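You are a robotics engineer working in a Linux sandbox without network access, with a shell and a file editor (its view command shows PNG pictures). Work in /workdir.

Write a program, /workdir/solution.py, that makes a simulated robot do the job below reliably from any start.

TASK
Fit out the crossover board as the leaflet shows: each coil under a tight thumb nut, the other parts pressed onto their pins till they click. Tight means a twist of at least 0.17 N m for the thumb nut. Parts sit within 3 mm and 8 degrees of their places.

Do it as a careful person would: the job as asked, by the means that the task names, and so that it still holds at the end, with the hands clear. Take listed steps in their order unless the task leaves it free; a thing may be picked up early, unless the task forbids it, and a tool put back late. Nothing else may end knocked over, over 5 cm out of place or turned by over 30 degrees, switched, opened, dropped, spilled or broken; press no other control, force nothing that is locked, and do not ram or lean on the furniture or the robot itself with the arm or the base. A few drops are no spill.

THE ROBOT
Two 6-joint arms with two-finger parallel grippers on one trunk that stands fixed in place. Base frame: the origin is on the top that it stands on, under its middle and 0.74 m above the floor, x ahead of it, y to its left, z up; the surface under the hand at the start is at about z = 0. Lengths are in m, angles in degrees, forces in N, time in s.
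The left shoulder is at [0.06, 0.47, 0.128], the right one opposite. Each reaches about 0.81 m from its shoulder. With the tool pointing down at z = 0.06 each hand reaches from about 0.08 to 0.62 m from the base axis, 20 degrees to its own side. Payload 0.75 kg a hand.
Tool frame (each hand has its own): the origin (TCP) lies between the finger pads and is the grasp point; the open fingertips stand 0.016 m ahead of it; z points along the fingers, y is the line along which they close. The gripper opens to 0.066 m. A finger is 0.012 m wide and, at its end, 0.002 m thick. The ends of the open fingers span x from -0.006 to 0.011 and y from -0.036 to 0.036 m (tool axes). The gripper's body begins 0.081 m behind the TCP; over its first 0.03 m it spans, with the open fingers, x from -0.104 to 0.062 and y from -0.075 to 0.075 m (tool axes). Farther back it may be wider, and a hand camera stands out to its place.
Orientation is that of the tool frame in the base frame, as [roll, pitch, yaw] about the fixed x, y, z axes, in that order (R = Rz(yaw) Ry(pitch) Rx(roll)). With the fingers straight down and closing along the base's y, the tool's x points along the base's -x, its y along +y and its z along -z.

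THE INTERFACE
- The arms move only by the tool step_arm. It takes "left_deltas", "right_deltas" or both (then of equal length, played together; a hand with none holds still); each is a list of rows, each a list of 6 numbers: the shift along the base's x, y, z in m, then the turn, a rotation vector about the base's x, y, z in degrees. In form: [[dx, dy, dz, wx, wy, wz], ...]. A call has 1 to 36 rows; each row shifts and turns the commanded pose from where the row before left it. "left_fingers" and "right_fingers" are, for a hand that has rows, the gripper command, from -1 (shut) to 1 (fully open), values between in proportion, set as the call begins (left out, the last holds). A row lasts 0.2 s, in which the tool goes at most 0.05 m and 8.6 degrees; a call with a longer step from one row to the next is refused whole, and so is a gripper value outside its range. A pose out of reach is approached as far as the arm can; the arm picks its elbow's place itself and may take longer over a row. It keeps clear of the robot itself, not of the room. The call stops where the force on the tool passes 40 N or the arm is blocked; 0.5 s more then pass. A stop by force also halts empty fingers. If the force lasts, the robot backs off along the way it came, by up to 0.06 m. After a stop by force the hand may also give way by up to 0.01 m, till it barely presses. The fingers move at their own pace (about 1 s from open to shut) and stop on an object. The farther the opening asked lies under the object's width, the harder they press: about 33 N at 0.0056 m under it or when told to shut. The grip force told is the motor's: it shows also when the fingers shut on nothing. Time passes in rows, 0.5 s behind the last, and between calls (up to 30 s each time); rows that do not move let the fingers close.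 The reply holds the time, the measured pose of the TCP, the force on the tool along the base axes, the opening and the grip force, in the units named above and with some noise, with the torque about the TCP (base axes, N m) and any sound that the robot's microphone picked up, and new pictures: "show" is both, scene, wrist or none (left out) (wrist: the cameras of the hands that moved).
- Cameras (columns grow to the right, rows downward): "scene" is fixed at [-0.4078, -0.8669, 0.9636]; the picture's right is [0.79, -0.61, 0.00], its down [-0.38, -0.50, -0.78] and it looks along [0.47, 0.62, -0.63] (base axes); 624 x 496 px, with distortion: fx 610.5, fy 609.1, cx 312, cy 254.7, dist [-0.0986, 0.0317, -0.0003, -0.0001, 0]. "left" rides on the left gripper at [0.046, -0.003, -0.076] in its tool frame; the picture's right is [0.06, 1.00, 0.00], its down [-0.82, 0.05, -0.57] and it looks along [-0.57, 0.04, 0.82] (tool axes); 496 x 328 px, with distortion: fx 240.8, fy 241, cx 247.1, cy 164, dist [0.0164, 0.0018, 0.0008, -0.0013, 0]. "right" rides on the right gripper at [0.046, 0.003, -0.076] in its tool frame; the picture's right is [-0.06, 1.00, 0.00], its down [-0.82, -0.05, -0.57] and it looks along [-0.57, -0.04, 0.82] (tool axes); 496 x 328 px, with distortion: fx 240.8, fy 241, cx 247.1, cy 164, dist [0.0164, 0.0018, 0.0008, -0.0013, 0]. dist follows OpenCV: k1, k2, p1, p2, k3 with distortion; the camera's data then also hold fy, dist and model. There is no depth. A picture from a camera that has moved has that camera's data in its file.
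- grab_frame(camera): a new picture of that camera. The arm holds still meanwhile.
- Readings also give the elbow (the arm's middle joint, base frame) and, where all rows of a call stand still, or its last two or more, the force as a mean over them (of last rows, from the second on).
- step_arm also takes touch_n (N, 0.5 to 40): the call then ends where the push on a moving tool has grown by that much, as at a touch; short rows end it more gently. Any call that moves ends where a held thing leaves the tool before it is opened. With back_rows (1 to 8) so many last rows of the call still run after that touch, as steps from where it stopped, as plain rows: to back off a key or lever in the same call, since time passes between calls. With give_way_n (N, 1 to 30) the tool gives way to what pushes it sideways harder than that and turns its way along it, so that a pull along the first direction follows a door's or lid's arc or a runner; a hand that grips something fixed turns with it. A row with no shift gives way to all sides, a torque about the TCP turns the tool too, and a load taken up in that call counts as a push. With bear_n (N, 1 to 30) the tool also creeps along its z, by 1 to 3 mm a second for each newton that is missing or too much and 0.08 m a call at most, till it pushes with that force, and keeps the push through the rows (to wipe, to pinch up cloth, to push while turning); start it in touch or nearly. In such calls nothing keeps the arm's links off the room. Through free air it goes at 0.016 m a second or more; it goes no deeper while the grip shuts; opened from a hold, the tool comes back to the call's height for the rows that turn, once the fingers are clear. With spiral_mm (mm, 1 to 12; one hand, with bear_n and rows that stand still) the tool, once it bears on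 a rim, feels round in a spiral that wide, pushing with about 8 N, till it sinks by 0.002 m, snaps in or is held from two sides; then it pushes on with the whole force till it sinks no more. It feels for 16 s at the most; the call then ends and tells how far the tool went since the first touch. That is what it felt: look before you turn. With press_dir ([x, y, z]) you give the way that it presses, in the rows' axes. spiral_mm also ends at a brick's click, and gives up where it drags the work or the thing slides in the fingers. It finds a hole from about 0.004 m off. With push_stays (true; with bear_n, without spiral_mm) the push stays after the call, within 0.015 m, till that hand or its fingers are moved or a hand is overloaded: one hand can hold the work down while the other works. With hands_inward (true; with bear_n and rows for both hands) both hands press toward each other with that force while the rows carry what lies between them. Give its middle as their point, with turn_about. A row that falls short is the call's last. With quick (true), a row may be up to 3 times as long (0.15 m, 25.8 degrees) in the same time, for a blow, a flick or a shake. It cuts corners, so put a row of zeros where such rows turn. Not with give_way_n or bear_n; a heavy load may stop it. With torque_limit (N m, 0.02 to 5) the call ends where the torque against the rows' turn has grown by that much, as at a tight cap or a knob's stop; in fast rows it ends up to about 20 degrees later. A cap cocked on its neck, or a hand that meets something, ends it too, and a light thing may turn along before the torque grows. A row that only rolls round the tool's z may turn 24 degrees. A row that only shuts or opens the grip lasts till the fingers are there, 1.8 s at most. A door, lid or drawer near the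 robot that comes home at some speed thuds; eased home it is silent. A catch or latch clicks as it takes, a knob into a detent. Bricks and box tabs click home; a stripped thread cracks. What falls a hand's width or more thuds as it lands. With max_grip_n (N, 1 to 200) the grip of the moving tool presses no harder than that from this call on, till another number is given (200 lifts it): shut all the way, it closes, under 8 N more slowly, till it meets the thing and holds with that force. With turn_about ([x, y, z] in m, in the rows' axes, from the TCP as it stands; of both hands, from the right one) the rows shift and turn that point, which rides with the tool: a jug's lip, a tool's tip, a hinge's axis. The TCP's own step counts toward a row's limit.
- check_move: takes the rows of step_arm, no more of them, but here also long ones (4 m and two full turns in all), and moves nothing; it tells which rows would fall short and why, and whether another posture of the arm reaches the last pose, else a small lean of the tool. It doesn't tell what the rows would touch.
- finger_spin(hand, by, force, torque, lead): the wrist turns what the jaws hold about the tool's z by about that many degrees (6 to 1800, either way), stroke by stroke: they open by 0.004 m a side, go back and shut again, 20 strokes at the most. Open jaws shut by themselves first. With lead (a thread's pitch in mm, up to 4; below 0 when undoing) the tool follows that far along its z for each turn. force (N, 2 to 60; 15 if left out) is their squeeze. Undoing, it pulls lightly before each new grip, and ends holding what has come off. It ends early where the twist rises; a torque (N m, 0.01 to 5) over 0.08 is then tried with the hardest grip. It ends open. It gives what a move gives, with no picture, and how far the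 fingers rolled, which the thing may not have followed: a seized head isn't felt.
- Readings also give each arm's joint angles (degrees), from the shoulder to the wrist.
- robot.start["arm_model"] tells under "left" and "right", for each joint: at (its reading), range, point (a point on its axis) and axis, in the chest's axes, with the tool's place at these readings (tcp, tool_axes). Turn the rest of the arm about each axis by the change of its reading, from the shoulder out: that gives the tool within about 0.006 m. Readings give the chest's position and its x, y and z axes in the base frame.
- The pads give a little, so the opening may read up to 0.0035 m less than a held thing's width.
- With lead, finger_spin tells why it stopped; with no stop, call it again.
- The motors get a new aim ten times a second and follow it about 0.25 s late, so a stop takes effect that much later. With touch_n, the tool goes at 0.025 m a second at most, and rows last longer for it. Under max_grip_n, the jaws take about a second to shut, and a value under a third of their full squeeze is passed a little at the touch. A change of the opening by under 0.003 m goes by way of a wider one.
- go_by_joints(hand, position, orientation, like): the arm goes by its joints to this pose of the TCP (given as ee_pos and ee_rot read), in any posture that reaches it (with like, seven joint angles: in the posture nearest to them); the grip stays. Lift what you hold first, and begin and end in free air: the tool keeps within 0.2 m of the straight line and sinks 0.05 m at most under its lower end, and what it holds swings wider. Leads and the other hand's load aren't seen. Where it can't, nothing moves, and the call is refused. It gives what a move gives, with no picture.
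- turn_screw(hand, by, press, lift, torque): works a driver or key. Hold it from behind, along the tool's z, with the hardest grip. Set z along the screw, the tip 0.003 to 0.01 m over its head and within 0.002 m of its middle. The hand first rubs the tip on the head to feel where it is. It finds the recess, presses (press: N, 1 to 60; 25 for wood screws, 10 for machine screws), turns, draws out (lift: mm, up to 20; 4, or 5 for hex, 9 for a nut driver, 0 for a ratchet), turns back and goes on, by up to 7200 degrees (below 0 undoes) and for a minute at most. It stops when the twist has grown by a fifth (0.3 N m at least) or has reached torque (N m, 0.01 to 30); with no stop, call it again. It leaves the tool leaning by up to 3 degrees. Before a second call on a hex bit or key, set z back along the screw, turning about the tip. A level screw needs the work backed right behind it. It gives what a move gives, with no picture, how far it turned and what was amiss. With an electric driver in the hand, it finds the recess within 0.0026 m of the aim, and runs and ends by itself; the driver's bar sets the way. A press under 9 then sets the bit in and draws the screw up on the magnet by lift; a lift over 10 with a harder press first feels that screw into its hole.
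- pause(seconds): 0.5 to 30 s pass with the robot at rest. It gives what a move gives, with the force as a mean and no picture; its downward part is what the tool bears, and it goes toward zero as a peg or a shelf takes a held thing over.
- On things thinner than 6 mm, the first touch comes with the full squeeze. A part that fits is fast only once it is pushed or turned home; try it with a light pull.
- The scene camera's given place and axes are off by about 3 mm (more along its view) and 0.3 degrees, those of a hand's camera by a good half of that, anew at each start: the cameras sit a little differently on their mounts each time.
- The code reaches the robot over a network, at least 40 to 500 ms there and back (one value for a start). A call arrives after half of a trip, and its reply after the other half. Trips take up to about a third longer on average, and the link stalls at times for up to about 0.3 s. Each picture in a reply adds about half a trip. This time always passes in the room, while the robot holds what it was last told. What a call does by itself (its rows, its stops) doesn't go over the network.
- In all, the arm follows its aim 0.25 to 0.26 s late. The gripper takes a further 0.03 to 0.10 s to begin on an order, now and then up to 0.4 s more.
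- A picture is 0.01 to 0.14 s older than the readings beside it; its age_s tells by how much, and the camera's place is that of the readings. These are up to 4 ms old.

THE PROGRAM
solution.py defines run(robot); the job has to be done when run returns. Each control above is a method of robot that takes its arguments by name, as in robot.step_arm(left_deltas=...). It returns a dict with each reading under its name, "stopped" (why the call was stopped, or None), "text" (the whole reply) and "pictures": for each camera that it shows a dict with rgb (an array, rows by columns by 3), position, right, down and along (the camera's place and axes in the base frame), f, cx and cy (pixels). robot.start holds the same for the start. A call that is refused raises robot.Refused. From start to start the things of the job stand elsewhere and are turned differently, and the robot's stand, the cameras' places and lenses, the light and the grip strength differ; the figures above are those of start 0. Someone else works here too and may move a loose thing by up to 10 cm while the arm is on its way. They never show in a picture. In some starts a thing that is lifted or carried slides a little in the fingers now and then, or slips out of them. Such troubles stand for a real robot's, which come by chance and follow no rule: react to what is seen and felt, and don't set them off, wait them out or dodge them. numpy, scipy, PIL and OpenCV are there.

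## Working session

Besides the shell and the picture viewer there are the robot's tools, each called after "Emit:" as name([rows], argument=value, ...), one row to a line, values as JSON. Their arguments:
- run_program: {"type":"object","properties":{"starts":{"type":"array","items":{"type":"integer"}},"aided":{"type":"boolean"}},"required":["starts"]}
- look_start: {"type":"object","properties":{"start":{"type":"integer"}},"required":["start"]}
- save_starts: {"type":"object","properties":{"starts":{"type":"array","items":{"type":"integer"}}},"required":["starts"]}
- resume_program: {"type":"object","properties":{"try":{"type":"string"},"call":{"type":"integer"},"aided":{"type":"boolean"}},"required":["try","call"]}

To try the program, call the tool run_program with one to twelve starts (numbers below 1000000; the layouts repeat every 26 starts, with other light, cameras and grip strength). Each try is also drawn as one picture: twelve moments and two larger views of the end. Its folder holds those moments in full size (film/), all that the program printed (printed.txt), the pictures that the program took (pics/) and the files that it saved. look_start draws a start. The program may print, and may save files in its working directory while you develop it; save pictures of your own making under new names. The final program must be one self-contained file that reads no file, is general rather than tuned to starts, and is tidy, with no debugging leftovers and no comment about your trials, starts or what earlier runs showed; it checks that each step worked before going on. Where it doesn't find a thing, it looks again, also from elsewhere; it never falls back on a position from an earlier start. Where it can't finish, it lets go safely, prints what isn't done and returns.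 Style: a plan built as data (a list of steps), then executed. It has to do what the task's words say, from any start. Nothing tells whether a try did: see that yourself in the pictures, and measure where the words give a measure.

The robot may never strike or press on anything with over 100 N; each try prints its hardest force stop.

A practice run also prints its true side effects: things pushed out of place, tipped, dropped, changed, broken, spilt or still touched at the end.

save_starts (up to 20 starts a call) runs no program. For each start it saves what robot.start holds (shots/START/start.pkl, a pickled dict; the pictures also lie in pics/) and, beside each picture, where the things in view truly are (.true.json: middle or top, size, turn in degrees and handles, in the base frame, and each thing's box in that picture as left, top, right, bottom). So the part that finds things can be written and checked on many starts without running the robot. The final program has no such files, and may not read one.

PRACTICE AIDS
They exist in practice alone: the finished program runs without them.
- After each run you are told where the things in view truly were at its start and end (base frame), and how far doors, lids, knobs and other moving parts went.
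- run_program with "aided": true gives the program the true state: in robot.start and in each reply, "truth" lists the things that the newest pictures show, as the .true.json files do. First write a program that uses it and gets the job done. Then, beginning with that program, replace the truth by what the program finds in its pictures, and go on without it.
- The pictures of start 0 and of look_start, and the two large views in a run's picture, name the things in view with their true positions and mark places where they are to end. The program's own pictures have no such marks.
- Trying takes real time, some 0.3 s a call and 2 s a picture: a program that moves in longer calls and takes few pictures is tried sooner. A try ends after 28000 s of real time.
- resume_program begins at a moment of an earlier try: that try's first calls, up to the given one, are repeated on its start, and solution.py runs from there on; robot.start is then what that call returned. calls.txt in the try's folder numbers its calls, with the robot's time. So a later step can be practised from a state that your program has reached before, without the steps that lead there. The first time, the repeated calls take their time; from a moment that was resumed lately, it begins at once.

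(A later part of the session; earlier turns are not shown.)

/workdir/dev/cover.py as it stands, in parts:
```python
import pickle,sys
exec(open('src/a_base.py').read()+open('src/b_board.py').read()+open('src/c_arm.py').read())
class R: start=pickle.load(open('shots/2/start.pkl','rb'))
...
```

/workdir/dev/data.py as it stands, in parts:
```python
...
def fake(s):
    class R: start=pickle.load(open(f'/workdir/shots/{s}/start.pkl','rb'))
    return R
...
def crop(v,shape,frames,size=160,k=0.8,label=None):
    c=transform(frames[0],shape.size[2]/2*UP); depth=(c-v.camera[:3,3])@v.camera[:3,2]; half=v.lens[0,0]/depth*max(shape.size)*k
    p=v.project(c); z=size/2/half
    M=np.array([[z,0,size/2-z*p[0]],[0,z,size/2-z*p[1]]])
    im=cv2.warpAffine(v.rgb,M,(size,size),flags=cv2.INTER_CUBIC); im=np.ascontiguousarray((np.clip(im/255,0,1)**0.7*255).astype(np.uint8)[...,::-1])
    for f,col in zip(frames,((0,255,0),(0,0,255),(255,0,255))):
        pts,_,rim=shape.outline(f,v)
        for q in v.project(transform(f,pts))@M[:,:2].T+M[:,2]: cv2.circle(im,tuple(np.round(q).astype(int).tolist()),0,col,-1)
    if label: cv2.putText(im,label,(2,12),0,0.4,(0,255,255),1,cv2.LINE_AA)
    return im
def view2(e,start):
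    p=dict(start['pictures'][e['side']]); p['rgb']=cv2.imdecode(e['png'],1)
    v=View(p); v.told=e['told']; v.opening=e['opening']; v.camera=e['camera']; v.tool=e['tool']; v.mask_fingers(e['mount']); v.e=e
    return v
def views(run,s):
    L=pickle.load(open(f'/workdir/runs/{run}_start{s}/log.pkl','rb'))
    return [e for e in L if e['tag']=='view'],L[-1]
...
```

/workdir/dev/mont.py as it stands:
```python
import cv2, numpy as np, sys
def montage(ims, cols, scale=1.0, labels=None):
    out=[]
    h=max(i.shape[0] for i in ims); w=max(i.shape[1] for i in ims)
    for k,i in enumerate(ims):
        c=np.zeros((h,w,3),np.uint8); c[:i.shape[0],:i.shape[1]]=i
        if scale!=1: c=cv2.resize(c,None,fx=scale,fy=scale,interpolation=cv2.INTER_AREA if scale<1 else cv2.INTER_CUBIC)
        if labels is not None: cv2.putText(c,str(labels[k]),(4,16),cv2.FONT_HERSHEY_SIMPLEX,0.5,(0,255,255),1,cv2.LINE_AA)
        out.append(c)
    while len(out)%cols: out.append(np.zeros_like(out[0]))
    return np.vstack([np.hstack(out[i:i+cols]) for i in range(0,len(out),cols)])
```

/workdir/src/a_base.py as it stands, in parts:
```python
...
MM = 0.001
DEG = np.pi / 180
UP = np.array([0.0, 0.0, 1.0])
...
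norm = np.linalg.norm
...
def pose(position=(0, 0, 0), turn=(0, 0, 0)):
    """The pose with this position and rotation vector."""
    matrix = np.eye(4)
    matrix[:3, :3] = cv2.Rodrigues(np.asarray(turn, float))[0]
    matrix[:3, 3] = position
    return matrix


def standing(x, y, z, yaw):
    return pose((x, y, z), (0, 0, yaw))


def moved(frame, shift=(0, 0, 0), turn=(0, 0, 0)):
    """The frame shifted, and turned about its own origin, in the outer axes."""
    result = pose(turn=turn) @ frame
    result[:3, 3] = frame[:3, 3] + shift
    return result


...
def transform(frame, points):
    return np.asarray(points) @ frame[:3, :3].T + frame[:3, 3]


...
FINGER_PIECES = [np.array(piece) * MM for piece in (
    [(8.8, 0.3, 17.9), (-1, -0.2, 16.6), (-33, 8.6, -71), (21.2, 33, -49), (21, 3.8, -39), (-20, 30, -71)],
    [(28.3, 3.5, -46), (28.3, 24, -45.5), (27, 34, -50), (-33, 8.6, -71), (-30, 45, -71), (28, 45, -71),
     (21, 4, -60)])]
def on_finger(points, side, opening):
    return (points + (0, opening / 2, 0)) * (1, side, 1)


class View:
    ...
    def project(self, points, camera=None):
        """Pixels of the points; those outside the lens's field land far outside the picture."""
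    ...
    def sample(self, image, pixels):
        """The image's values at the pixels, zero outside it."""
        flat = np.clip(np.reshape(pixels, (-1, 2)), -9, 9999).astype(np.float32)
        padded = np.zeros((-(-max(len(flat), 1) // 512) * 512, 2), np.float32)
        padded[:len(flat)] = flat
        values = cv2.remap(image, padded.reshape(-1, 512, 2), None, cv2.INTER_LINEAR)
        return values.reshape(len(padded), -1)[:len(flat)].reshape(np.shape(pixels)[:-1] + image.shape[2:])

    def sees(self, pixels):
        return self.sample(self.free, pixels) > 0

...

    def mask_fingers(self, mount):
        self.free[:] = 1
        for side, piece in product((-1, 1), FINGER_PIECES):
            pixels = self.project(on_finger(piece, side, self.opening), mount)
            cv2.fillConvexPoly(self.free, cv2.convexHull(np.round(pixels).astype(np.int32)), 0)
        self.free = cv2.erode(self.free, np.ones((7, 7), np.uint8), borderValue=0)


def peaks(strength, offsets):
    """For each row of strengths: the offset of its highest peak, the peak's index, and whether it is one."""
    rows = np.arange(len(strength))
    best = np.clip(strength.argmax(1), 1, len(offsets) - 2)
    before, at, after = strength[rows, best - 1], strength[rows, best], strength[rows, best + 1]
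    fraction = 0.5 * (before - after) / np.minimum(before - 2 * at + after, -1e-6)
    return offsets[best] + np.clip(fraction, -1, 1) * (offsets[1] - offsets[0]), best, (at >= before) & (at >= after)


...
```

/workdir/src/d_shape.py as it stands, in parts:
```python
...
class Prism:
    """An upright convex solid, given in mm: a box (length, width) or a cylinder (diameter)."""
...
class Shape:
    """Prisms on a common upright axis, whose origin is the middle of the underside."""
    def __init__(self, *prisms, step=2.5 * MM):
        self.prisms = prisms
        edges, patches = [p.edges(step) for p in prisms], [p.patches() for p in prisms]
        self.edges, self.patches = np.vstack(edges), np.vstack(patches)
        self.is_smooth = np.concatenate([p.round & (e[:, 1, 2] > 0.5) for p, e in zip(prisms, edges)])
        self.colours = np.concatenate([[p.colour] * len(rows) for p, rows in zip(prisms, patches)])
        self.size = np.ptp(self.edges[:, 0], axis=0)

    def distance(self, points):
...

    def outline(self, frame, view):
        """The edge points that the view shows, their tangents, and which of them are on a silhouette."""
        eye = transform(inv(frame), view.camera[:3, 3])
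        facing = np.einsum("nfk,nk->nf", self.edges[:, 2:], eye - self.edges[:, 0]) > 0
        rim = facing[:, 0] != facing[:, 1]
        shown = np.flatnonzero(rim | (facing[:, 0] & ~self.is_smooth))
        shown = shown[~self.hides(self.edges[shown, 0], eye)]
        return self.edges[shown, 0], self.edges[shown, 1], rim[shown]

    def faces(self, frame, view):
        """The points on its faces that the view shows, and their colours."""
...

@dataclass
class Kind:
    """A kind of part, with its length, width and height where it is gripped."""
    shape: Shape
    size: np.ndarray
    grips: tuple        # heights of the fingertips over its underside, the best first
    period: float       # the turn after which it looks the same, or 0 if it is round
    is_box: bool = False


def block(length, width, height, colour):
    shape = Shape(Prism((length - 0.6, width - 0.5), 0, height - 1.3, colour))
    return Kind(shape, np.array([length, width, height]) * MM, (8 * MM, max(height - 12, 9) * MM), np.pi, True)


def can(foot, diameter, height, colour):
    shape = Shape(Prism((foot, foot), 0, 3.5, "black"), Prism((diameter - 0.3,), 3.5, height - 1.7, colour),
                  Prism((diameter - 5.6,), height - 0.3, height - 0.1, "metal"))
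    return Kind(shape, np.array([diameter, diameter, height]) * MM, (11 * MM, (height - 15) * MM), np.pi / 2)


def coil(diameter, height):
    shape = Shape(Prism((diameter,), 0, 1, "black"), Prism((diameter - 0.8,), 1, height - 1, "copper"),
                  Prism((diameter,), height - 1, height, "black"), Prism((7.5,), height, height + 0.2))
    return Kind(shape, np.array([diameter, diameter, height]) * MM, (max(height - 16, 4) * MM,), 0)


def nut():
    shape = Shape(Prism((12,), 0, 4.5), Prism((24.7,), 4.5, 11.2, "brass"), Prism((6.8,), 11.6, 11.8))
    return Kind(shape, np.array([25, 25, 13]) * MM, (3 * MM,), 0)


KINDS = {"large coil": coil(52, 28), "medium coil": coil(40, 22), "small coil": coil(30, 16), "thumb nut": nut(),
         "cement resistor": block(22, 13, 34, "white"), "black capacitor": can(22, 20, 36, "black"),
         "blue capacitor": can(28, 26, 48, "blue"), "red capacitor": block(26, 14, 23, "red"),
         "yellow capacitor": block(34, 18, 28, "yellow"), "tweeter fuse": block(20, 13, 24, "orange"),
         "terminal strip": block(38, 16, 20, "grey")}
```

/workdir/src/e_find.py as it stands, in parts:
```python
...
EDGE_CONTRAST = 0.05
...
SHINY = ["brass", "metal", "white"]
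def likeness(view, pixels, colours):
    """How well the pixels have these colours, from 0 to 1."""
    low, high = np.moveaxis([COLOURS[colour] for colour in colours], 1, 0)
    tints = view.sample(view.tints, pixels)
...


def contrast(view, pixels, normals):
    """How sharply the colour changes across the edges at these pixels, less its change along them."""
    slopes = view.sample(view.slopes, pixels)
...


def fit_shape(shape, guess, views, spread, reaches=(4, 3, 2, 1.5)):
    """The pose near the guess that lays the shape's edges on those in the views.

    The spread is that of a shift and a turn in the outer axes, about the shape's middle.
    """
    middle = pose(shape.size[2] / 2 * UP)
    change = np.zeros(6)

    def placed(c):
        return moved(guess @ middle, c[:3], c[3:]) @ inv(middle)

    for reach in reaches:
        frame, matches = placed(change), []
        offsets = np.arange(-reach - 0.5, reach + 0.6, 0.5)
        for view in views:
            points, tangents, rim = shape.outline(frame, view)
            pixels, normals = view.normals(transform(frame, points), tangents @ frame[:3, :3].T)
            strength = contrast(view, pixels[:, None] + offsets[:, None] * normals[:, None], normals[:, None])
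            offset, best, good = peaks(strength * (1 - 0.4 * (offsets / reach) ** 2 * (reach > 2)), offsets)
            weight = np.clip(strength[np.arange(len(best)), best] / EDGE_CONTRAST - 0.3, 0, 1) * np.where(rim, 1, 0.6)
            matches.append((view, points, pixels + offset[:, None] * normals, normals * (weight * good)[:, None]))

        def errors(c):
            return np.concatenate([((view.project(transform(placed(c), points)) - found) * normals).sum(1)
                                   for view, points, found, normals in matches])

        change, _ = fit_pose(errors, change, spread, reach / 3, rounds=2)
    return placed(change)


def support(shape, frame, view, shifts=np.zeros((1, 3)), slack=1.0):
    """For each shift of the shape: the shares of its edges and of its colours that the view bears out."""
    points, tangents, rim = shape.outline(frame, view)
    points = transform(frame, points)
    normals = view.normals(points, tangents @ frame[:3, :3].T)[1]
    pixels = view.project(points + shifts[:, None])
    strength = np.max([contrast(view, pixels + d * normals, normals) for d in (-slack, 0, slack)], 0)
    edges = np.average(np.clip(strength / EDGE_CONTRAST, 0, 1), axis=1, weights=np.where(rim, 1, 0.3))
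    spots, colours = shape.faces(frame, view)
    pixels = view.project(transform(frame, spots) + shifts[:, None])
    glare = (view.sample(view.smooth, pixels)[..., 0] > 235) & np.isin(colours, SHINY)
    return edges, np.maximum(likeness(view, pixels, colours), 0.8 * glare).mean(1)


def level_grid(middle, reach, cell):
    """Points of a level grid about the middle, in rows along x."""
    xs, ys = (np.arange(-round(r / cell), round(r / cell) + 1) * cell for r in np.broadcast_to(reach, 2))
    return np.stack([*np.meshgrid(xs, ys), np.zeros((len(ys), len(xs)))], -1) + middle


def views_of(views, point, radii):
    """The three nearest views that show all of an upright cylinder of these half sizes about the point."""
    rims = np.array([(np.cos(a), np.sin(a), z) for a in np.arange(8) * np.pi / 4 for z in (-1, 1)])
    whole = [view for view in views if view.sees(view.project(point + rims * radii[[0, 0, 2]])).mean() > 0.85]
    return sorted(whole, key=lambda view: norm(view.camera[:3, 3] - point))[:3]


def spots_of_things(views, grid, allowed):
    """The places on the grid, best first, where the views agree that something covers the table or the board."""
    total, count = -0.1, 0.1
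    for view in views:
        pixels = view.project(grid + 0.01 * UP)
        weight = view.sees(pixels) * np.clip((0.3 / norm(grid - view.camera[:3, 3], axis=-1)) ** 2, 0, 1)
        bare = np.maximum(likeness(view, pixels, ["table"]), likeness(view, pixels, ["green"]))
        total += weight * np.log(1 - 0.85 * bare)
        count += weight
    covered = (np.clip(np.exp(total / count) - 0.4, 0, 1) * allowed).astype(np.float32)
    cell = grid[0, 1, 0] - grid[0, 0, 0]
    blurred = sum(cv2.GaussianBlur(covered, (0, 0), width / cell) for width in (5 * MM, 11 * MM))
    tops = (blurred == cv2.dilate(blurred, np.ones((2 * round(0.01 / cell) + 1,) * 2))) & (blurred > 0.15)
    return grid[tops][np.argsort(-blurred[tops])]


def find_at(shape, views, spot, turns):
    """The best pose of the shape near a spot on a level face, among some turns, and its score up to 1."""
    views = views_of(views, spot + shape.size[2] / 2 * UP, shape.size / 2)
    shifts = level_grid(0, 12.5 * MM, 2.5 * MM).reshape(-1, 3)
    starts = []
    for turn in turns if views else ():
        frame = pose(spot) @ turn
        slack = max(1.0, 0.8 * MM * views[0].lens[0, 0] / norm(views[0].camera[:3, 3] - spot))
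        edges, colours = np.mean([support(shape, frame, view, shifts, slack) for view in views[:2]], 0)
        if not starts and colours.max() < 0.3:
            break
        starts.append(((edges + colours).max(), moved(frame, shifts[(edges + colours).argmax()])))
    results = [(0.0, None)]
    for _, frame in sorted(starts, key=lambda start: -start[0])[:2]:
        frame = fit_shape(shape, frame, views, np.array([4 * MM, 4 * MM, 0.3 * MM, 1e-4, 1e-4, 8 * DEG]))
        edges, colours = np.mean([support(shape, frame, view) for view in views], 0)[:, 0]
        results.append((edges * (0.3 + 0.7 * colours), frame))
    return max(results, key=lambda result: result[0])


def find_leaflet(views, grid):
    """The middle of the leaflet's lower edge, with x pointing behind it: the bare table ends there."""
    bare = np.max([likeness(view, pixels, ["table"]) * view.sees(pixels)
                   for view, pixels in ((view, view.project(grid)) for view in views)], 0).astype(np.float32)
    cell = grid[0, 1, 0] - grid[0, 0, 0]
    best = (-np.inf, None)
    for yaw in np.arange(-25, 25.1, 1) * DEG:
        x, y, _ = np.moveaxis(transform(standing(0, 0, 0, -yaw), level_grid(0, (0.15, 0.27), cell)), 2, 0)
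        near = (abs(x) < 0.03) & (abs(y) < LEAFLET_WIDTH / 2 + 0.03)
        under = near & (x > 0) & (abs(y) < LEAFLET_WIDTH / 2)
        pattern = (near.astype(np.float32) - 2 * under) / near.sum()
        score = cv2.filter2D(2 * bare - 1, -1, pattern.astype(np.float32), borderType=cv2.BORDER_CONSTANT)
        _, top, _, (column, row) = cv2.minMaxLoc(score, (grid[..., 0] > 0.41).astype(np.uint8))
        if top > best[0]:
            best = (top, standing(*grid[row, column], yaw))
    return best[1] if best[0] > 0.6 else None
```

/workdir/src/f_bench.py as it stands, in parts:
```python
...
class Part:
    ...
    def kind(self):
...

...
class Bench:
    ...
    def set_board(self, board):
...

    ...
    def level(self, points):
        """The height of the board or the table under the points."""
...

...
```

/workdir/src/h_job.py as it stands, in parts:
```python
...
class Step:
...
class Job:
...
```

```bash
cd /workdir; grep -h "UNDO" runs/020_start*/out.txt; grep -h LEANERR runs/020_start{8,9,10,11,12,13}/out.txt | sed 's/  */ /g' | cut -d' ' -f4- | pr -2 -t -w 130; cat > dev/t_peck.py <<'E'
import sys,re
run=sys.argv[1]
for s in sys.argv[2:]:
    out=[];inf=False
    for l in open(f'/workdir/runs/{run}_start{s}/out.txt'):
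        m=re.search(r"> (press_on|slide_on) Step.*place='(\w+)'",l)
        if m: out.append(' '+m.group(2)+':'); last=None
        m=re.search(r"> feel_in \w+ \[(.*?)\]",l)
        if m: inf=True; out.append('|'); gz=float(m.group(1).split()[2]); n=0
        if '< feel_in' in l: inf=False
        if inf and ' settle ' in l: n=1; continue
        m=re.search(r"\d+\. \w \d+ (\{.*?\})? *(o\d+)? *\[(.*?)\]",l)
        if m and inf and n==1: out.append('%.0f'%(float(m.group(3).split()[2])-gz)+('*' if 'snap' in l else ' ')); n=0
        if m and 'bear_n' in l: out.append('b'+re.search(r"'bear_n': (\d+)",l).group(1)+('*' if 'snap' in l else ' '))
    print(s,''.join(out))
E
python3 dev/t_peck.py 020 8 9 10 11 12 13; grep -h -E "SETBACK|left the tool" runs/020_start*/out.txt | cut -c1-150 | head -20
```

```text
 888.0  UNDO [-0.29, -0.19, -0.17, -0.17, -0.13, -0.2, -0.3, -0.25, -0.17, -0.18, -0.15, -0.11, -0.12, -0.09, -0.11, -0.04, -0.07, -0.05, -0.06, -0.05, -0.09, -0.1, -0.03, -0.1]
 960.9  UNDO [-0.1, -0.09, -0.13, -0.28, -0.24, -0.25, -0.18, -0.27, -0.13, -0.12, -0.11, -0.16, -0.11, -0.11, -0.09, -0.12, -0.08, -0.11, -0.09, -0.07, -0.09, -0.09, -0.13, -0.05]
 919.9  UNDO [-0.34, -0.29, -0.28, -0.27, -0.21, -0.19, -0.14, -0.13, -0.1, -0.12, -0.06, -0.08, -0.06, -0.11, -0.08, -0.09, -0.09, -0.06, -0.07, -0.08, -0.1, -0.08, -0.13, -0.08]
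left 48 70 418 [ 0.2 0.3 -0. 0.5 0.2 0. ]			 left 48 -50 118 [ 1.9 0.8 -0.3 -0. -0.3 0.3]
left -38 -50 388 [ 0.3 -1.5 -0.9 0.3 0.3 0. ]			 left -38 100 287 [ 1.8 -0. -0.4 -0.2 0. 0.2]
left 48 -50 160 [ 0.8 -0.5 0.2 0. -0.4 0.3]			 right 48 70 106 [ 1.6 -1.6 -0.2 -0.4 0. -0.2]
left -38 100 308 [ 1. 0.4 -0.5 -0.3 -0.1 0.2]			 right -38 -50 284 [ 0.8 1.4 0.4 -0. 0. -0.3]
right 48 70 121 [ 1.2 -1.1 -0. -0.1 -0.2 -0.3]			 right 48 -50 406 [-0. -1.5 -2. -0.4 -0. 0.3]
right 48 -50 435 [-0.9 -0.7 -0.9 -0.4 0.1 0.3]			 right -38 100 371 [ 0.9 -1.5 -0.6 -0.5 0.1 0.1]
right -38 100 395 [ 0. -0.6 -0.5 -0.3 0.1 0.2]			 left 48 70 455 [-1.5 -0.9 1.9 -0.4 -0.2 -0.1]
left 48 70 427 [-0. 0.7 -1. 0.5 0. -0. ]			 left -38 -50 361 [-1.3 -0.6 0.2 -0. -0.3 0.1]
left 48 -50 161 [ 0.6 0.4 0.2 0.1 -0.2 0.2]			 left 48 -50 121 [-1.5 -0.3 0.3 0.1 0.3 -0.4]
left -38 100 311 [ 1. 0.6 -0.7 -0.1 -0. 0.2]			 left -38 100 305 [-0.7 1.2 -0.9 -0. 0.2 -0.2]
right 48 70 121 [ 0.4 -1.4 0.5 -0.1 -0. -0.2]			 right 48 70 88 [ 1.4 -1.4 -0.2 -0.2 0.2 -0.1]
right 48 -50 397 [-0.6 -0. 0.2 -0.2 0.2 0.1]			 right 48 -50 400 [-1.5 -1.5 -1.2 0.2 0.2 0.2]
right -38 100 366 [-1.1 -0.8 -0.3 -0.1 0.3 0.2]			 right -38 100 380 [-1.5 -0.6 -1.3 0.3 0.1 0.2]
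left 48 70 464 [-1.1 1.2 -0.6 0.1 -0. -0.1]			 left 48 70 446 [-1.4 -1.3 0.9 0.1 0.2 -0.3]
left 48 -50 165 [ 0.8 1.1 -0.4 0.1 0.1 0. ]			 left 48 -50 159 [-0.1 0.8 -1. 0.3 -0.1 0. ]
left -38 100 315 [ 0.1 1.2 -0.3 0.1 0. 0.1]			 left -38 100 308 [ 0.2 0.8 -0.9 -0.2 -0.1 0.2]
right 48 70 116 [ 0.4 -0.3 0.4 -0.4 0.1 0.1]			 right 48 70 129 [ 0.5 -0.3 0.1 -0.2 -0.1 -0.1]
right 48 -50 417 [ 0.1 -1.1 -0.4 0. -0.1 0.3]			 right 48 -50 426 [ 0.1 -0.2 -0.7 -0.2 0.1 0.2]
right -38 100 356 [ 0.2 -0.6 -0.4 -0.2 -0.3 0. ]		 right -38 100 380 [ 0.3 -0.4 -0.1 -0.2 0. 0. ]
left 48 70 420 [-0.1 1. -1.3 0.5 0.1 0. ]
8  R1:|1* R2:|3* C2:|1 b8* C1:|6 6 |0* C4:|1* C3:|1* F1:|2* IN:|-0* OUT:|8 8 8 8 8 8 2* L1:|-1  L1:|0 
9  R1:|4* R2:|0* C2:|5 5 |0 b8* C1:|-0* C4:|0* C3:|1* F1:|6 6 1 b8* IN:|7 -0* OUT:|4 1*
10  R1:|0* R2:|0* C2:|-0* C1:|5 5 |1 b8* C4:|0* C3:|0* F1:|1* IN:|-0* OUT:|6 0* L1:|0  L1:|-1 
11  R1:|0* R2:|0* C2:|1* C1:|0* C4:|0* C3:|1* F1:|1* IN:|-0* OUT:|0*
12  R1:|1* R2:|2* C2:|6 6 |1* C1:|6 6 |0* C4:|0* C3:|1* F1:|1* IN:|1* OUT:|2* L1:|-1  L1:|-1 
13  R1:|6 1* R2:|1* C2:|0* C1:|1* C4:|0* C3:|1* F1:|0* IN:|2 b8* OUT:|0*
 543.0  SETBACK the fingers missed it
 528.6  SETBACK it was not where it had been
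 950.1  365. l 8   [326.9 428.8 119.2] t [0.3 0. ] h-12.7 F -0.2 0.0 -2.5 Tz -0.03 w0.0 19.6 row 8 (left hand): the held thing left the tool; the comm
 950.1  SETBACK stopped in row 8 (left hand): the held thing left the tool; the commanded pose is now the measured one
```

```bash
cd /workdir/dev; export OMP_NUM_THREADS=1; cat > drops.py <<'E'
from data import *
def drops(run='020',starts=range(14,20)):
    out=[]
    for s in starts:
        E,end=views(run,s); group=[]
        for i,e in enumerate(E):
            if 'search_near' in e['by']:
                if not group or group[-1]['close'] or group[-1]['last']!=i-1: group.append(dict(s=s,end=end,far=[],close=[],t=None))
                group[-1]['far'].append(e); group[-1]['last']=i
            elif 'close' in e: group[-1]['close'].append(e); group[-1]['t']=e['close'][1]
        out+=[g for g in group if g['t']]
    return out
def zoom(v,c,size,px=150,k=0.8):
    depth=(c-v.camera[:3,3])@v.camera[:3,2]; half=v.lens[0,0]/depth*size*k
    p=v.project(c); z=px/2/half; up=v.project(c+0.01*UP)-p; a=np.degrees(np.arctan2(up[0],-up[1]))
    M=cv2.getRotationMatrix2D(tuple(p.tolist()),a,z); M[:,2]+=px/2-p
    im=cv2.warpAffine(v.rgb,M,(px,px),flags=cv2.INTER_CUBIC)
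    return np.ascontiguousarray((np.clip(im/255,0,1)**0.7*255).astype(np.uint8)[...,::-1]),M
E
cat > t_tmp.py <<'E'
from drops import *
import collections
G=drops(); D=collections.defaultdict(list)
for i,g in enumerate(G): D[g['t']['name']].append(f"{i}:{g['t']['tilt']:.0f}/{g['t']['centre'][2]*1000:.0f}")
for k,v in D.items(): print(k,' '.join(v))
rows=[]
for i,g in enumerate(G):
    t=g['t']
    if t['tilt']>10 and KINDS[t['name']].is_box:
        r=[zoom(view2(e,g['end']['start']),np.array(t['centre']),max(t['size']),160)[0] for e in g['close']]
        r+=[r[0]*0]*(4-len(r)); cv2.putText(r[0],f"{i} {t['tilt']}",(2,12),0,0.45,(0,255,255),1); rows.append(np.hstack(r))
rows=rows[:16]; rows+=[rows[0]*0]*(len(rows)%2); n=len(rows)//2
cv2.imwrite('/tmp/a.png',np.hstack([np.vstack(rows[:n]),np.vstack(rows[n:])]))
E
python3 t_tmp.py
```

```text
thumb nut 0:180/7 2:180/7 21:0/7 22:0/29 26:0/7 29:0/7 35:0/7 42:0/29 50:180/7 53:180/7 59:180/7 63:0/7
terminal strip 1:108/33 11:90/8 20:0/10 24:0/10 37:0/10 41:0/10 48:0/10 54:0/32 58:0/10
large coil 3:0/14 14:0/14 25:0/14 44:0/14 49:0/14
blue capacitor 4:91/14 12:91/14 31:180/24 36:180/24 45:91/36 66:91/14
cement resistor 5:90/29 8:90/10 15:90/7 19:0/17 23:0/17 30:0/17 33:0/17 43:0/17 46:0/17 55:0/17 57:0/17
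medium coil 6:0/11 13:0/11 32:0/11 40:0/11 47:0/11 64:0/11
tweeter fuse 7:0/12 16:90/7 60:0/12
small coil 9:0/8 18:0/8 39:0/8 61:0/8
red capacitor 10:90/29 17:90/7 28:0/12 38:0/12 52:0/12 62:0/12
black capacitor 27:92/33 56:92/11
yellow capacitor 34:0/14 51:90/34 65:0/14
```

View /tmp/a.png

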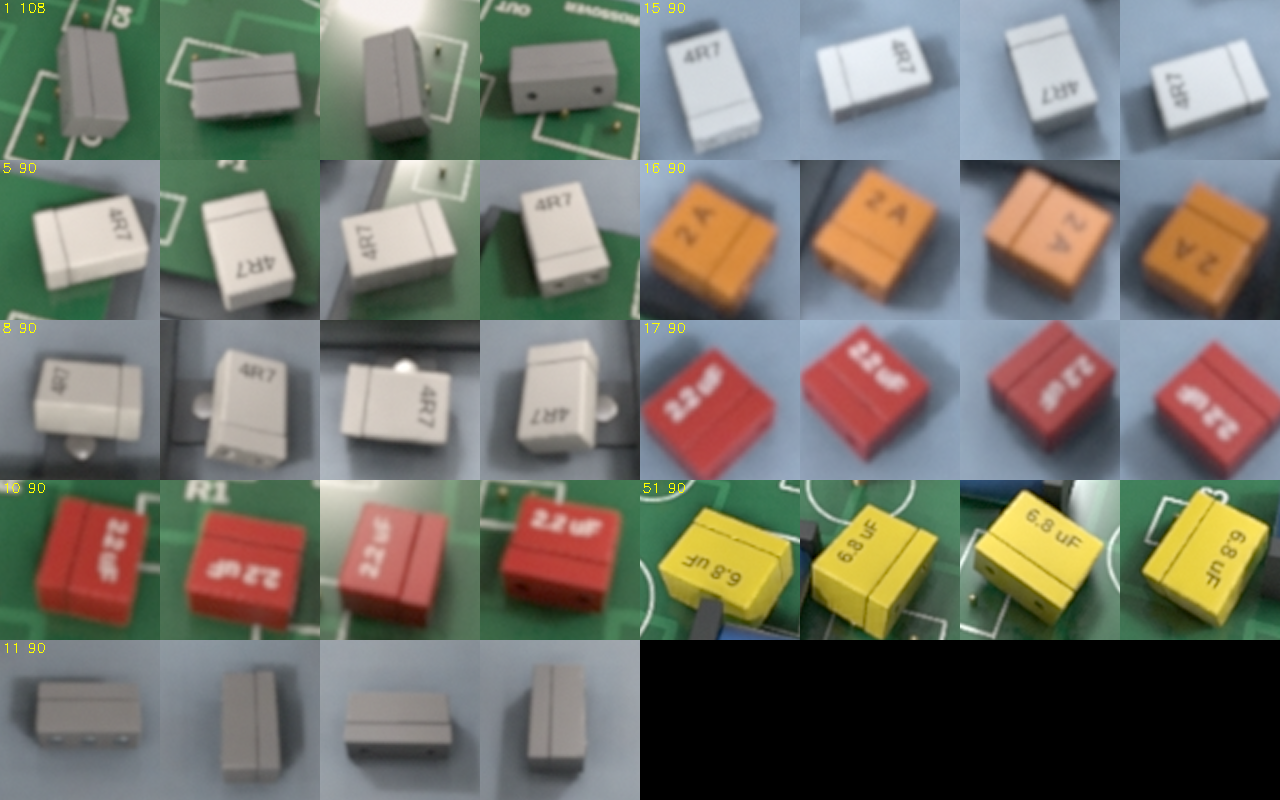

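```bash
cd /workdir/dev; export OMP_NUM_THREADS=1; cat > t_tmp.py <<'E'
from drops import *
G=drops()
rows=[]
for i in (0,50,22,42,4,45,31,27,56,18):
    g=G[i]; t=g['t']
    r=[zoom(view2(e,g['end']['start']),np.array(t['centre']),max(t['size']),190,0.72)[0] for e in g['close']]
    r+=[r[0]*0]*(4-len(r)); cv2.putText(r[0],f"{i} {t['tilt']}",(2,12),0,0.45,(0,255,255),1); rows.append(np.hstack(r))
n=len(rows)//2
cv2.imwrite('/tmp/a.png',np.hstack([np.vstack(rows[:n]),np.vstack(rows[n:])]))
print([G[i]['t'] for i in (0,4,1)])
E
python3 t_tmp.py
```

```text
[{'name': 'thumb nut', 'centre': [0.362, 0.339, 0.007], 'size': [0.025, 0.025, 0.013], 'yaw': 121.0, 'tilt': 180, 'foot_top_z': [0.0, 0.013]}, {'name': 'blue capacitor', 'centre': [0.179, -0.065, 0.014], 'size': [0.028, 0.028, 0.048], 'yaw': 74.0, 'tilt': 91, 'foot_top_z': [-0.001, 0.028]}, {'name': 'terminal strip', 'centre': [0.289, -0.009, 0.033], 'size': [0.038, 0.016, 0.02], 'yaw': 111.0, 'tilt': 108, 'foot_top_z': [0.022, 0.043]}]
```

View /tmp/a.png

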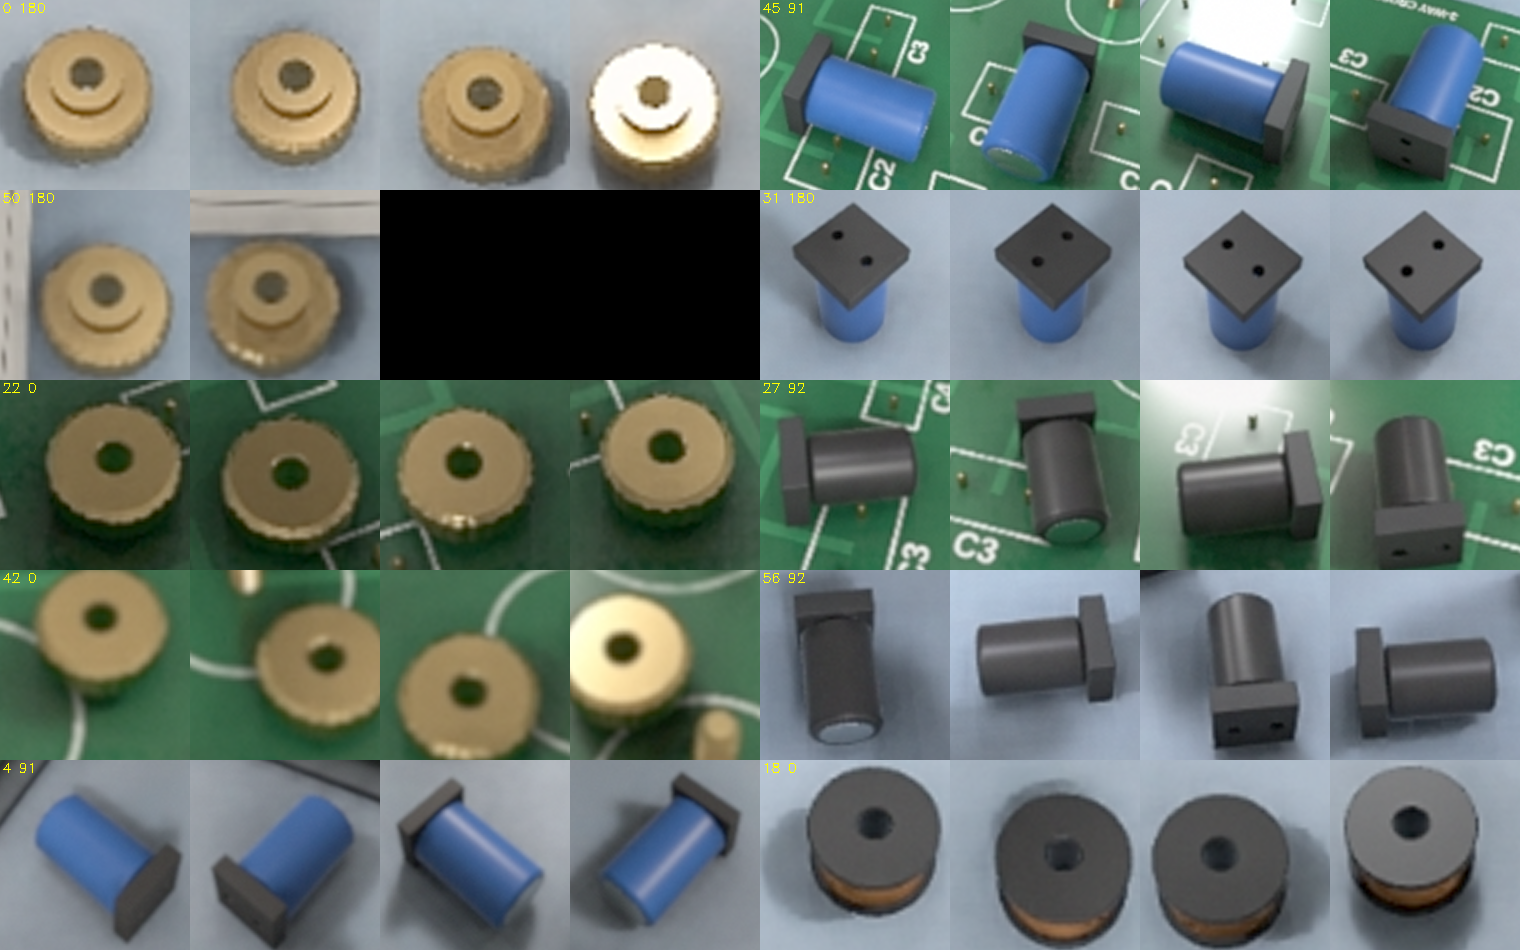

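```bash
cd /workdir; git add -A src dev >/dev/null 2>&1; git -c user.name=x -c user.email=x@x commit -qm "pecking press" ; python3 - <<'E'
p='src/d_shape.py'; s=open(p).read()
s=s.replace('''        self.size = np.ptp(self.edges[:, 0], axis=0)
''','''        self.points = self.edges[:, 0]
        self.middle = self.points[:, 2].max() / 2 * UP
''')
s=s.replace('''    def outline(self, frame, view):''','''    def resting(self, turned):
        """The pose with this orientation in which it touches the plane z = 0, its middle over the origin."""
        x, y, _ = transform(turned, self.middle)
        return moved(turned, (-x, -y, -transform(turned, self.points)[:, 2].min()))

    def outline(self, frame, view):''')
a=s.index('@dataclass\nclass Kind')
s=s[:a]+'''@dataclass
class Kind:
    """A kind of part, with its length, width and height where it is gripped."""
    shape: Shape
    size: np.ndarray
    grips: tuple        # heights of the fingertips over its underside, the best first
    waist: float        # where on its axis it is gripped when it has fallen over
    period: float       # the turn after which it looks the same, or 0 if it is round
    tilts: tuple        # the turns about x and y, in degrees, in or near which it may come to rest
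    is_box: bool = False

    def stances(self, fallen):
        """The poses to look for."""
        return [self.shape.resting(standing(0, 0, 0, yaw) @ pose(turn=np.array([*tilt, 0]) * DEG))
                for tilt in (self.tilts if fallen else [(0, 0)])
                for yaw in np.arange(0, 2 * np.pi if max(tilt) % 180 else self.period or 0.1, 15 * DEG)]


def block(length, width, height, colour):
    shape = Shape(Prism((length - 0.6, width - 0.5), 0, height - 1.3, colour))
    return Kind(shape, np.array([length, width, height]) * MM, (8 * MM, max(height - 12, 9) * MM), height / 2 * MM,
                np.pi, ((0, 0), (45, 0), (90, 0), (0, 45), (0, 90)), True)


def can(foot, diameter, height, colour):
    shape = Shape(Prism((foot, foot), 0, 6.5, "black"), Prism((diameter - 0.3,), 6.5, height - 1.7, colour),
                  Prism((diameter - 5.6,), height - 0.3, height - 0.1, "metal"))
    return Kind(shape, np.array([diameter, diameter, height]) * MM, (11 * MM, (height - 15) * MM), (height / 2 + 3) * MM,
                np.pi / 2, ((0, 0), (0, 50), (0, 92), (0, 130), (0, 180)))


def coil(diameter, height):
    shape = Shape(Prism((diameter,), 0, 2, "black"), Prism((diameter - 2,), 2, height - 2, "copper"),
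                  Prism((diameter,), height - 2, height, "black"), Prism((7.5,), height, height + 0.2))
    return Kind(shape, np.array([diameter, diameter, height]) * MM, (max(height - 16, 4) * MM,), height / 2 * MM,
                0, ((0, 0), (0, 40), (0, 90)))


def nut():
    shape = Shape(Prism((13,), 0, 4.5, "brass"), Prism((24.7,), 4.5, 11.2, "brass"), Prism((6.8,), 11.6, 11.8))
    return Kind(shape, np.array([25, 25, 13]) * MM, (3 * MM,), 8.5 * MM,
                0, ((0, 0), (0, 35), (0, 90), (0, 150), (0, 180)))


'''+s[s.index('KINDS = '):]
open(p,'w').write(s)

p='src/e_find.py'; s=open(p).read()
s=s.replace("middle = pose(shape.size[2] / 2 * UP)","middle = pose(shape.middle)")
a=s.index('def support'); b=s.index('def level_grid')
s=s[:a]+'''def share(values, weights, seen):
    """The weighted mean of each row of values, in which those that aren't seen count little, and as zero."""
    return (values * weights * seen).sum(-1) / ((weights * np.where(seen, 1, 0.2)).sum(-1) + 1e-6)


def support(shape, frame, view, shifts=np.zeros((1, 3)), slack=1.0):
    """For each shift of the shape: the shares of its edges and of its colours that the view bears out."""
    points, tangents, rim = shape.outline(frame, view)
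    points = transform(frame, points)
    normals = view.normals(points, tangents @ frame[:3, :3].T)[1]
    pixels = view.project(points + shifts[:, None])
    strength = np.max([contrast(view, pixels + d * normals, normals) for d in (-slack, 0, slack)], 0)
    edges = share(np.clip(strength / EDGE_CONTRAST, 0, 1), np.where(rim, 1, 0.3), view.sees(pixels))
    spots, colours = shape.faces(frame, view)
    pixels = view.project(transform(frame, spots) + shifts[:, None])
    glare = (view.sample(view.smooth, pixels)[..., 0] > 235) & np.isin(colours, SHINY)
    return edges, share(np.maximum(likeness(view, pixels, colours), 0.8 * glare), 1, view.sees(pixels))


'''+s[b:]
a=s.index('def views_of'); b=s.index('def spots_of_things')
s=s[:a]+'''def views_of(views, points):
    """The four nearest views that show most of the points."""
    shown = {view: view.sees(view.project(points)).mean() for view in views}
    return sorted((view for view in views if shown[view] > 0.5),
                  key=lambda view: norm(view.camera[:3, 3] - points.mean(0)) / shown[view] ** 3)[:4]


'''+s[b:]
a=s.index('def find_at'); b=s.index('def find_leaflet')
s=s[:a]+'''def find_at(shape, views, spot, stances, loose=False):
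    """The best pose of the shape near a spot on a level face, and its score up to 1.

    It starts from the best of some stances. Only a loose fit changes their tilt and their height.
    """
    views = views_of(views, transform(pose(spot) @ stances[0], 1.2 * shape.points[::5]))
    shifts = level_grid(0, 12.5 * MM, 2.5 * MM).reshape(-1, 3)
    starts = []
    for stance in stances if views else ():
        frame = pose(spot) @ stance
        slack = max(1.0, 0.8 * MM * views[0].lens[0, 0] / norm(views[0].camera[:3, 3] - spot))
        edges, colours = np.mean([support(shape, frame, view, shifts, slack) for view in views[:2 + loose]], 0)
        if not starts and colours.max() < (0.15 if loose else 0.3):
            break
        starts.append(((edges + colours).max(), moved(frame, shifts[(edges + colours).argmax()])))
    spread = np.r_[np.array([4, 4, 3 if loose else 0.3]) * MM, np.array([8 if loose else 0.01] * 2 + [8]) * DEG]
    results = [(0.0, None)]
    for _, frame in sorted(starts, key=lambda start: -start[0])[:8 if loose else 2]:
        frame = fit_shape(shape, frame, views, spread, (6, 4, 3, 2, 1.5)[not loose:])
        edges, colours = np.mean([support(shape, frame, view) for view in views], 0)[:, 0]
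        results.append((edges * (0.3 + 0.7 * colours), frame))
    return max(results, key=lambda result: result[0])


'''+s[b:]
open(p,'w').write(s)

p='src/a_base.py'; s=open(p).read()
a=s.index('    def mask_fingers'); b=s.index('def peaks')
s=s[:a]+'''    def mask(self, pixels):
        """Leaves out what lies within the pixels' hull."""
        hull = cv2.convexHull(np.round(pixels).astype(np.int32))
        cv2.fillConvexPoly(self.free, hull, 0)
        cv2.polylines(self.free, [hull], True, 0, 6)

    def mask_fingers(self, mount):
        self.free[:] = 0
        self.free[3:-3, 3:-3] = 1
        for side, piece in product((-1, 1), FINGER_PIECES):
            self.mask(self.project(on_finger(piece, side, self.opening), mount))


'''+s[b:]
open(p,'w').write(s)
E
sed -i 's/shape\.size\[2\]\/2\*UP/shape.middle/; s/max(shape\.size)/np.ptp(shape.points,axis=0).max()/' dev/data.py
cd dev; export OMP_NUM_THREADS=1; cat > t_fall.py <<'E'
from drops import *
G=drops(); out={}
for i in range(int(sys.argv[1]),len(G),2):
    g=G[i]; t=g['t']; kind=KINDS[t['name']]; V=[view2(e,g['end']['start']) for e in g['close']]
    job=Job(fake(g['s'])); job.bench.set_board(g['end']['B'])
    c=np.array(t['centre']); Bt=np.round(g['end']['B'][:2,3]/0.05)*0.05; c[:2]+=g['end']['B'][:2,3]-Bt
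    spot=c*(1,1,0); spot[2]=job.bench.level(spot)
    t0=time.time(); sc,f=find_at(kind.shape,V,spot,kind.stances(True),True)
    if f is None: print(i,t['name'],'NONE',len(V)); continue
    tilt=np.degrees(np.arccos(f[2,2])); m=transform(f,kind.size[2]/2*UP)
    print(i,t['name'],len(V),'%.2f tilt %.0f/%d'%(sc,tilt,t['tilt']),(m-c)*1000,'%.1fs'%(time.time()-t0),flush=True); out[i]=f
pickle.dump(out,open(f'/tmp/fall{sys.argv[1]}.pkl','wb'))
E
(python3 t_fall.py 0 > /tmp/o0 & python3 t_fall.py 1 >/tmp/o1; wait); sort -k2,3 -k1n /tmp/o0 /tmp/o1 | sed 's/  */ /g' | pr -2 -t -w 150
```

```text
27 black capacitor 4 0.40 tilt 105/92 [-14.97 -0.73 -0.96] 6.1s		   52 red capacitor 4 0.39 tilt 2/0 [-12.91 -5.22 -2.34] 6.5s
56 black capacitor 4 0.79 tilt 90/92 [-18.18 0.74 -0.71] 7.0s		   62 red capacitor 3 0.85 tilt 11/0 [-16.47 0.2 -0.32] 5.6s
4 blue capacitor 4 0.51 tilt 88/91 [-12.93 -0.34 -1.73] 8.9s		   9 small coil 4 0.99 tilt 12/0 [-18.24 0.69 -0.86] 5.7s
12 blue capacitor 4 0.93 tilt 91/91 [-15.25 -3.01 -2.24] 9.0s		   18 small coil 4 0.30 tilt 3/0 [-14.24 -6.36 0.63] 4.4s
31 blue capacitor 4 0.47 tilt 144/180 [-10.57 7.23 -2.12] 6.6s		   39 small coil 4 0.32 tilt 32/0 [-16.32 -1.72 1.78] 3.5s
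36 blue capacitor 4 0.95 tilt 180/180 [-18.05 -2.92 -0.88] 6.5s		   61 small coil 4 0.94 tilt 16/0 [-19.44 0.36 3.05] 6.0s
45 blue capacitor 4 0.37 tilt 91/91 [-14.22 -0.27 -1.69] 5.0s		   1 terminal strip 4 0.48 tilt 35/108 [-13.17 3.79 0.23] 5.9s
66 blue capacitor 4 0.95 tilt 92/91 [-18.91 -0.88 -1.09] 9.0s		   11 terminal strip 4 0.55 tilt 16/90 [-15.27 -0.57 2.01] 6.2s
5 cement resistor 4 0.80 tilt 100/90 [-17.32 1.48 -1.02] 6.6s		   20 terminal strip 3 0.78 tilt 5/0 [-17.04 2.88 0.2 ] 3.6s
8 cement resistor 4 0.56 tilt 96/90 [-13.33 -0.81 1.52] 6.0s		   24 terminal strip 4 0.68 tilt 2/0 [-15.52 0.99 -1.44] 4.5s
15 cement resistor 4 0.91 tilt 92/90 [-15.99 0.2 -0.61] 5.8s		   37 terminal strip 4 0.72 tilt 12/0 [-16.02 0.64 -1.41] 4.5s
19 cement resistor 4 0.88 tilt 0/0 [-17.55 1.52 1.33] 5.3s		   41 terminal strip 4 0.82 tilt 1/0 [-17.03 -0.94 0.01] 4.2s
23 cement resistor 4 0.52 tilt 22/0 [-17.92 5.41 0.24] 4.4s		   48 terminal strip 4 0.54 tilt 41/0 [-13.42 1.4 4.52] 5.7s
30 cement resistor 2 0.59 tilt 31/0 [-13.76 -2.61 2.1 ] 3.2s		   54 terminal strip 4 0.56 tilt 89/0 [-14.73 9.2 -10.82] 6.8s
33 cement resistor 4 0.86 tilt 1/0 [-17.86 -0.75 1.11] 4.9s		   58 terminal strip 4 0.54 tilt 3/0 [-15.01 3.43 1.37] 5.7s
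43 cement resistor 4 0.86 tilt 0/0 [-17.9 -0.76 0.93] 3.4s		   0 thumb nut 4 0.77 tilt 155/180 [-15.91 -0.88 -2.33] 5.6s
46 cement resistor 4 0.87 tilt 1/0 [-16.95 0.39 -0.15] 4.1s		   2 thumb nut 2 0.82 tilt 163/180 [-16.13 -1.6 0.16] 4.2s
55 cement resistor 4 0.92 tilt 1/0 [-18.13 2.63 -0.6 ] 7.1s		   21 thumb nut 4 0.44 tilt 103/0 [-15.51 0.42 5.18] 3.9s
57 cement resistor 4 0.46 tilt 33/0 [-13.42 -3.71 1.46] 5.9s		   22 thumb nut 4 0.93 tilt 10/0 [-17.79 1.51 0.9 ] 4.0s
3 large coil 4 0.65 tilt 12/0 [-17.54 -0.85 -1.01] 7.9s			   26 thumb nut 4 0.95 tilt 9/0 [-15.33 -0.9 0.36] 4.3s
14 large coil 4 0.47 tilt 6/0 [-16.47 -0.85 -0.37] 6.4s			   29 thumb nut 4 0.95 tilt 8/0 [-17.22 -1.1 -0.03] 4.9s
25 large coil 4 1.00 tilt 0/0 [-17.04 1.93 -2.95] 5.9s			   35 thumb nut 4 0.35 tilt 99/0 [-14.89 2.14 2.51] 5.1s
44 large coil 4 0.49 tilt 7/0 [-17.67 1.34 -1.65] 4.8s			   42 thumb nut 4 0.47 tilt 142/0 [-14.73 0.97 2.11] 3.9s
49 large coil 4 0.40 tilt 30/0 [-16.71 0.9 7.11] 8.5s			   50 thumb nut 2 0.48 tilt 105/180 [-12.36 3.35 0.47] 3.6s
6 medium coil 4 0.60 tilt 17/0 [-17.47 0.46 -2.67] 7.0s			   53 thumb nut 4 0.65 tilt 161/180 [-17.16 -1.16 -3.63] 6.1s
13 medium coil 4 0.69 tilt 22/0 [-17.51 -0.14 2.45] 6.2s		   59 thumb nut 4 0.56 tilt 78/180 [-15.48 2.18 4. ] 6.6s
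32 medium coil 4 0.99 tilt 5/0 [-17.92 -1.6 -1.16] 6.1s			   63 thumb nut 4 0.40 tilt 104/0 [-15.89 3.44 3.34] 6.7s
40 medium coil 4 0.68 tilt 18/0 [-18.38 2.34 4.41] 5.2s			   7 tweeter fuse 4 0.67 tilt 80/0 [-16.81 1.78 0.02] 6.1s
47 medium coil 4 0.54 tilt 18/0 [-17.93 1.12 -1.28] 6.5s		   16 tweeter fuse 4 0.92 tilt 87/90 [-17.12 0.26 -0.94] 5.4s
64 medium coil 4 0.86 tilt 17/0 [-19.26 0.59 2.52] 8.1s			   60 tweeter fuse 4 0.85 tilt 10/0 [-18.05 0.02 0.98] 5.1s
10 red capacitor 4 0.48 tilt 83/90 [-13.72 1.57 0.07] 4.8s		   34 yellow capacitor 4 0.97 tilt 1/0 [-17.93 1.45 1.21] 4.9s
17 red capacitor 4 0.88 tilt 91/90 [-14.89 1.17 -0.73] 4.3s		   51 yellow capacitor 4 0.61 tilt 96/90 [-15.32 0.12 -4.23] 7.5s
28 red capacitor 4 0.57 tilt 79/0 [-17.28 -2.94 -3.51] 4.1s		   65 yellow capacitor 4 0.77 tilt 88/0 [-17.64 1.61 -1.87] 7.3s
38 red capacitor 4 0.87 tilt 92/0 [-15.66 -3.81 -2. ] 4.2sbash: git: command not found
```

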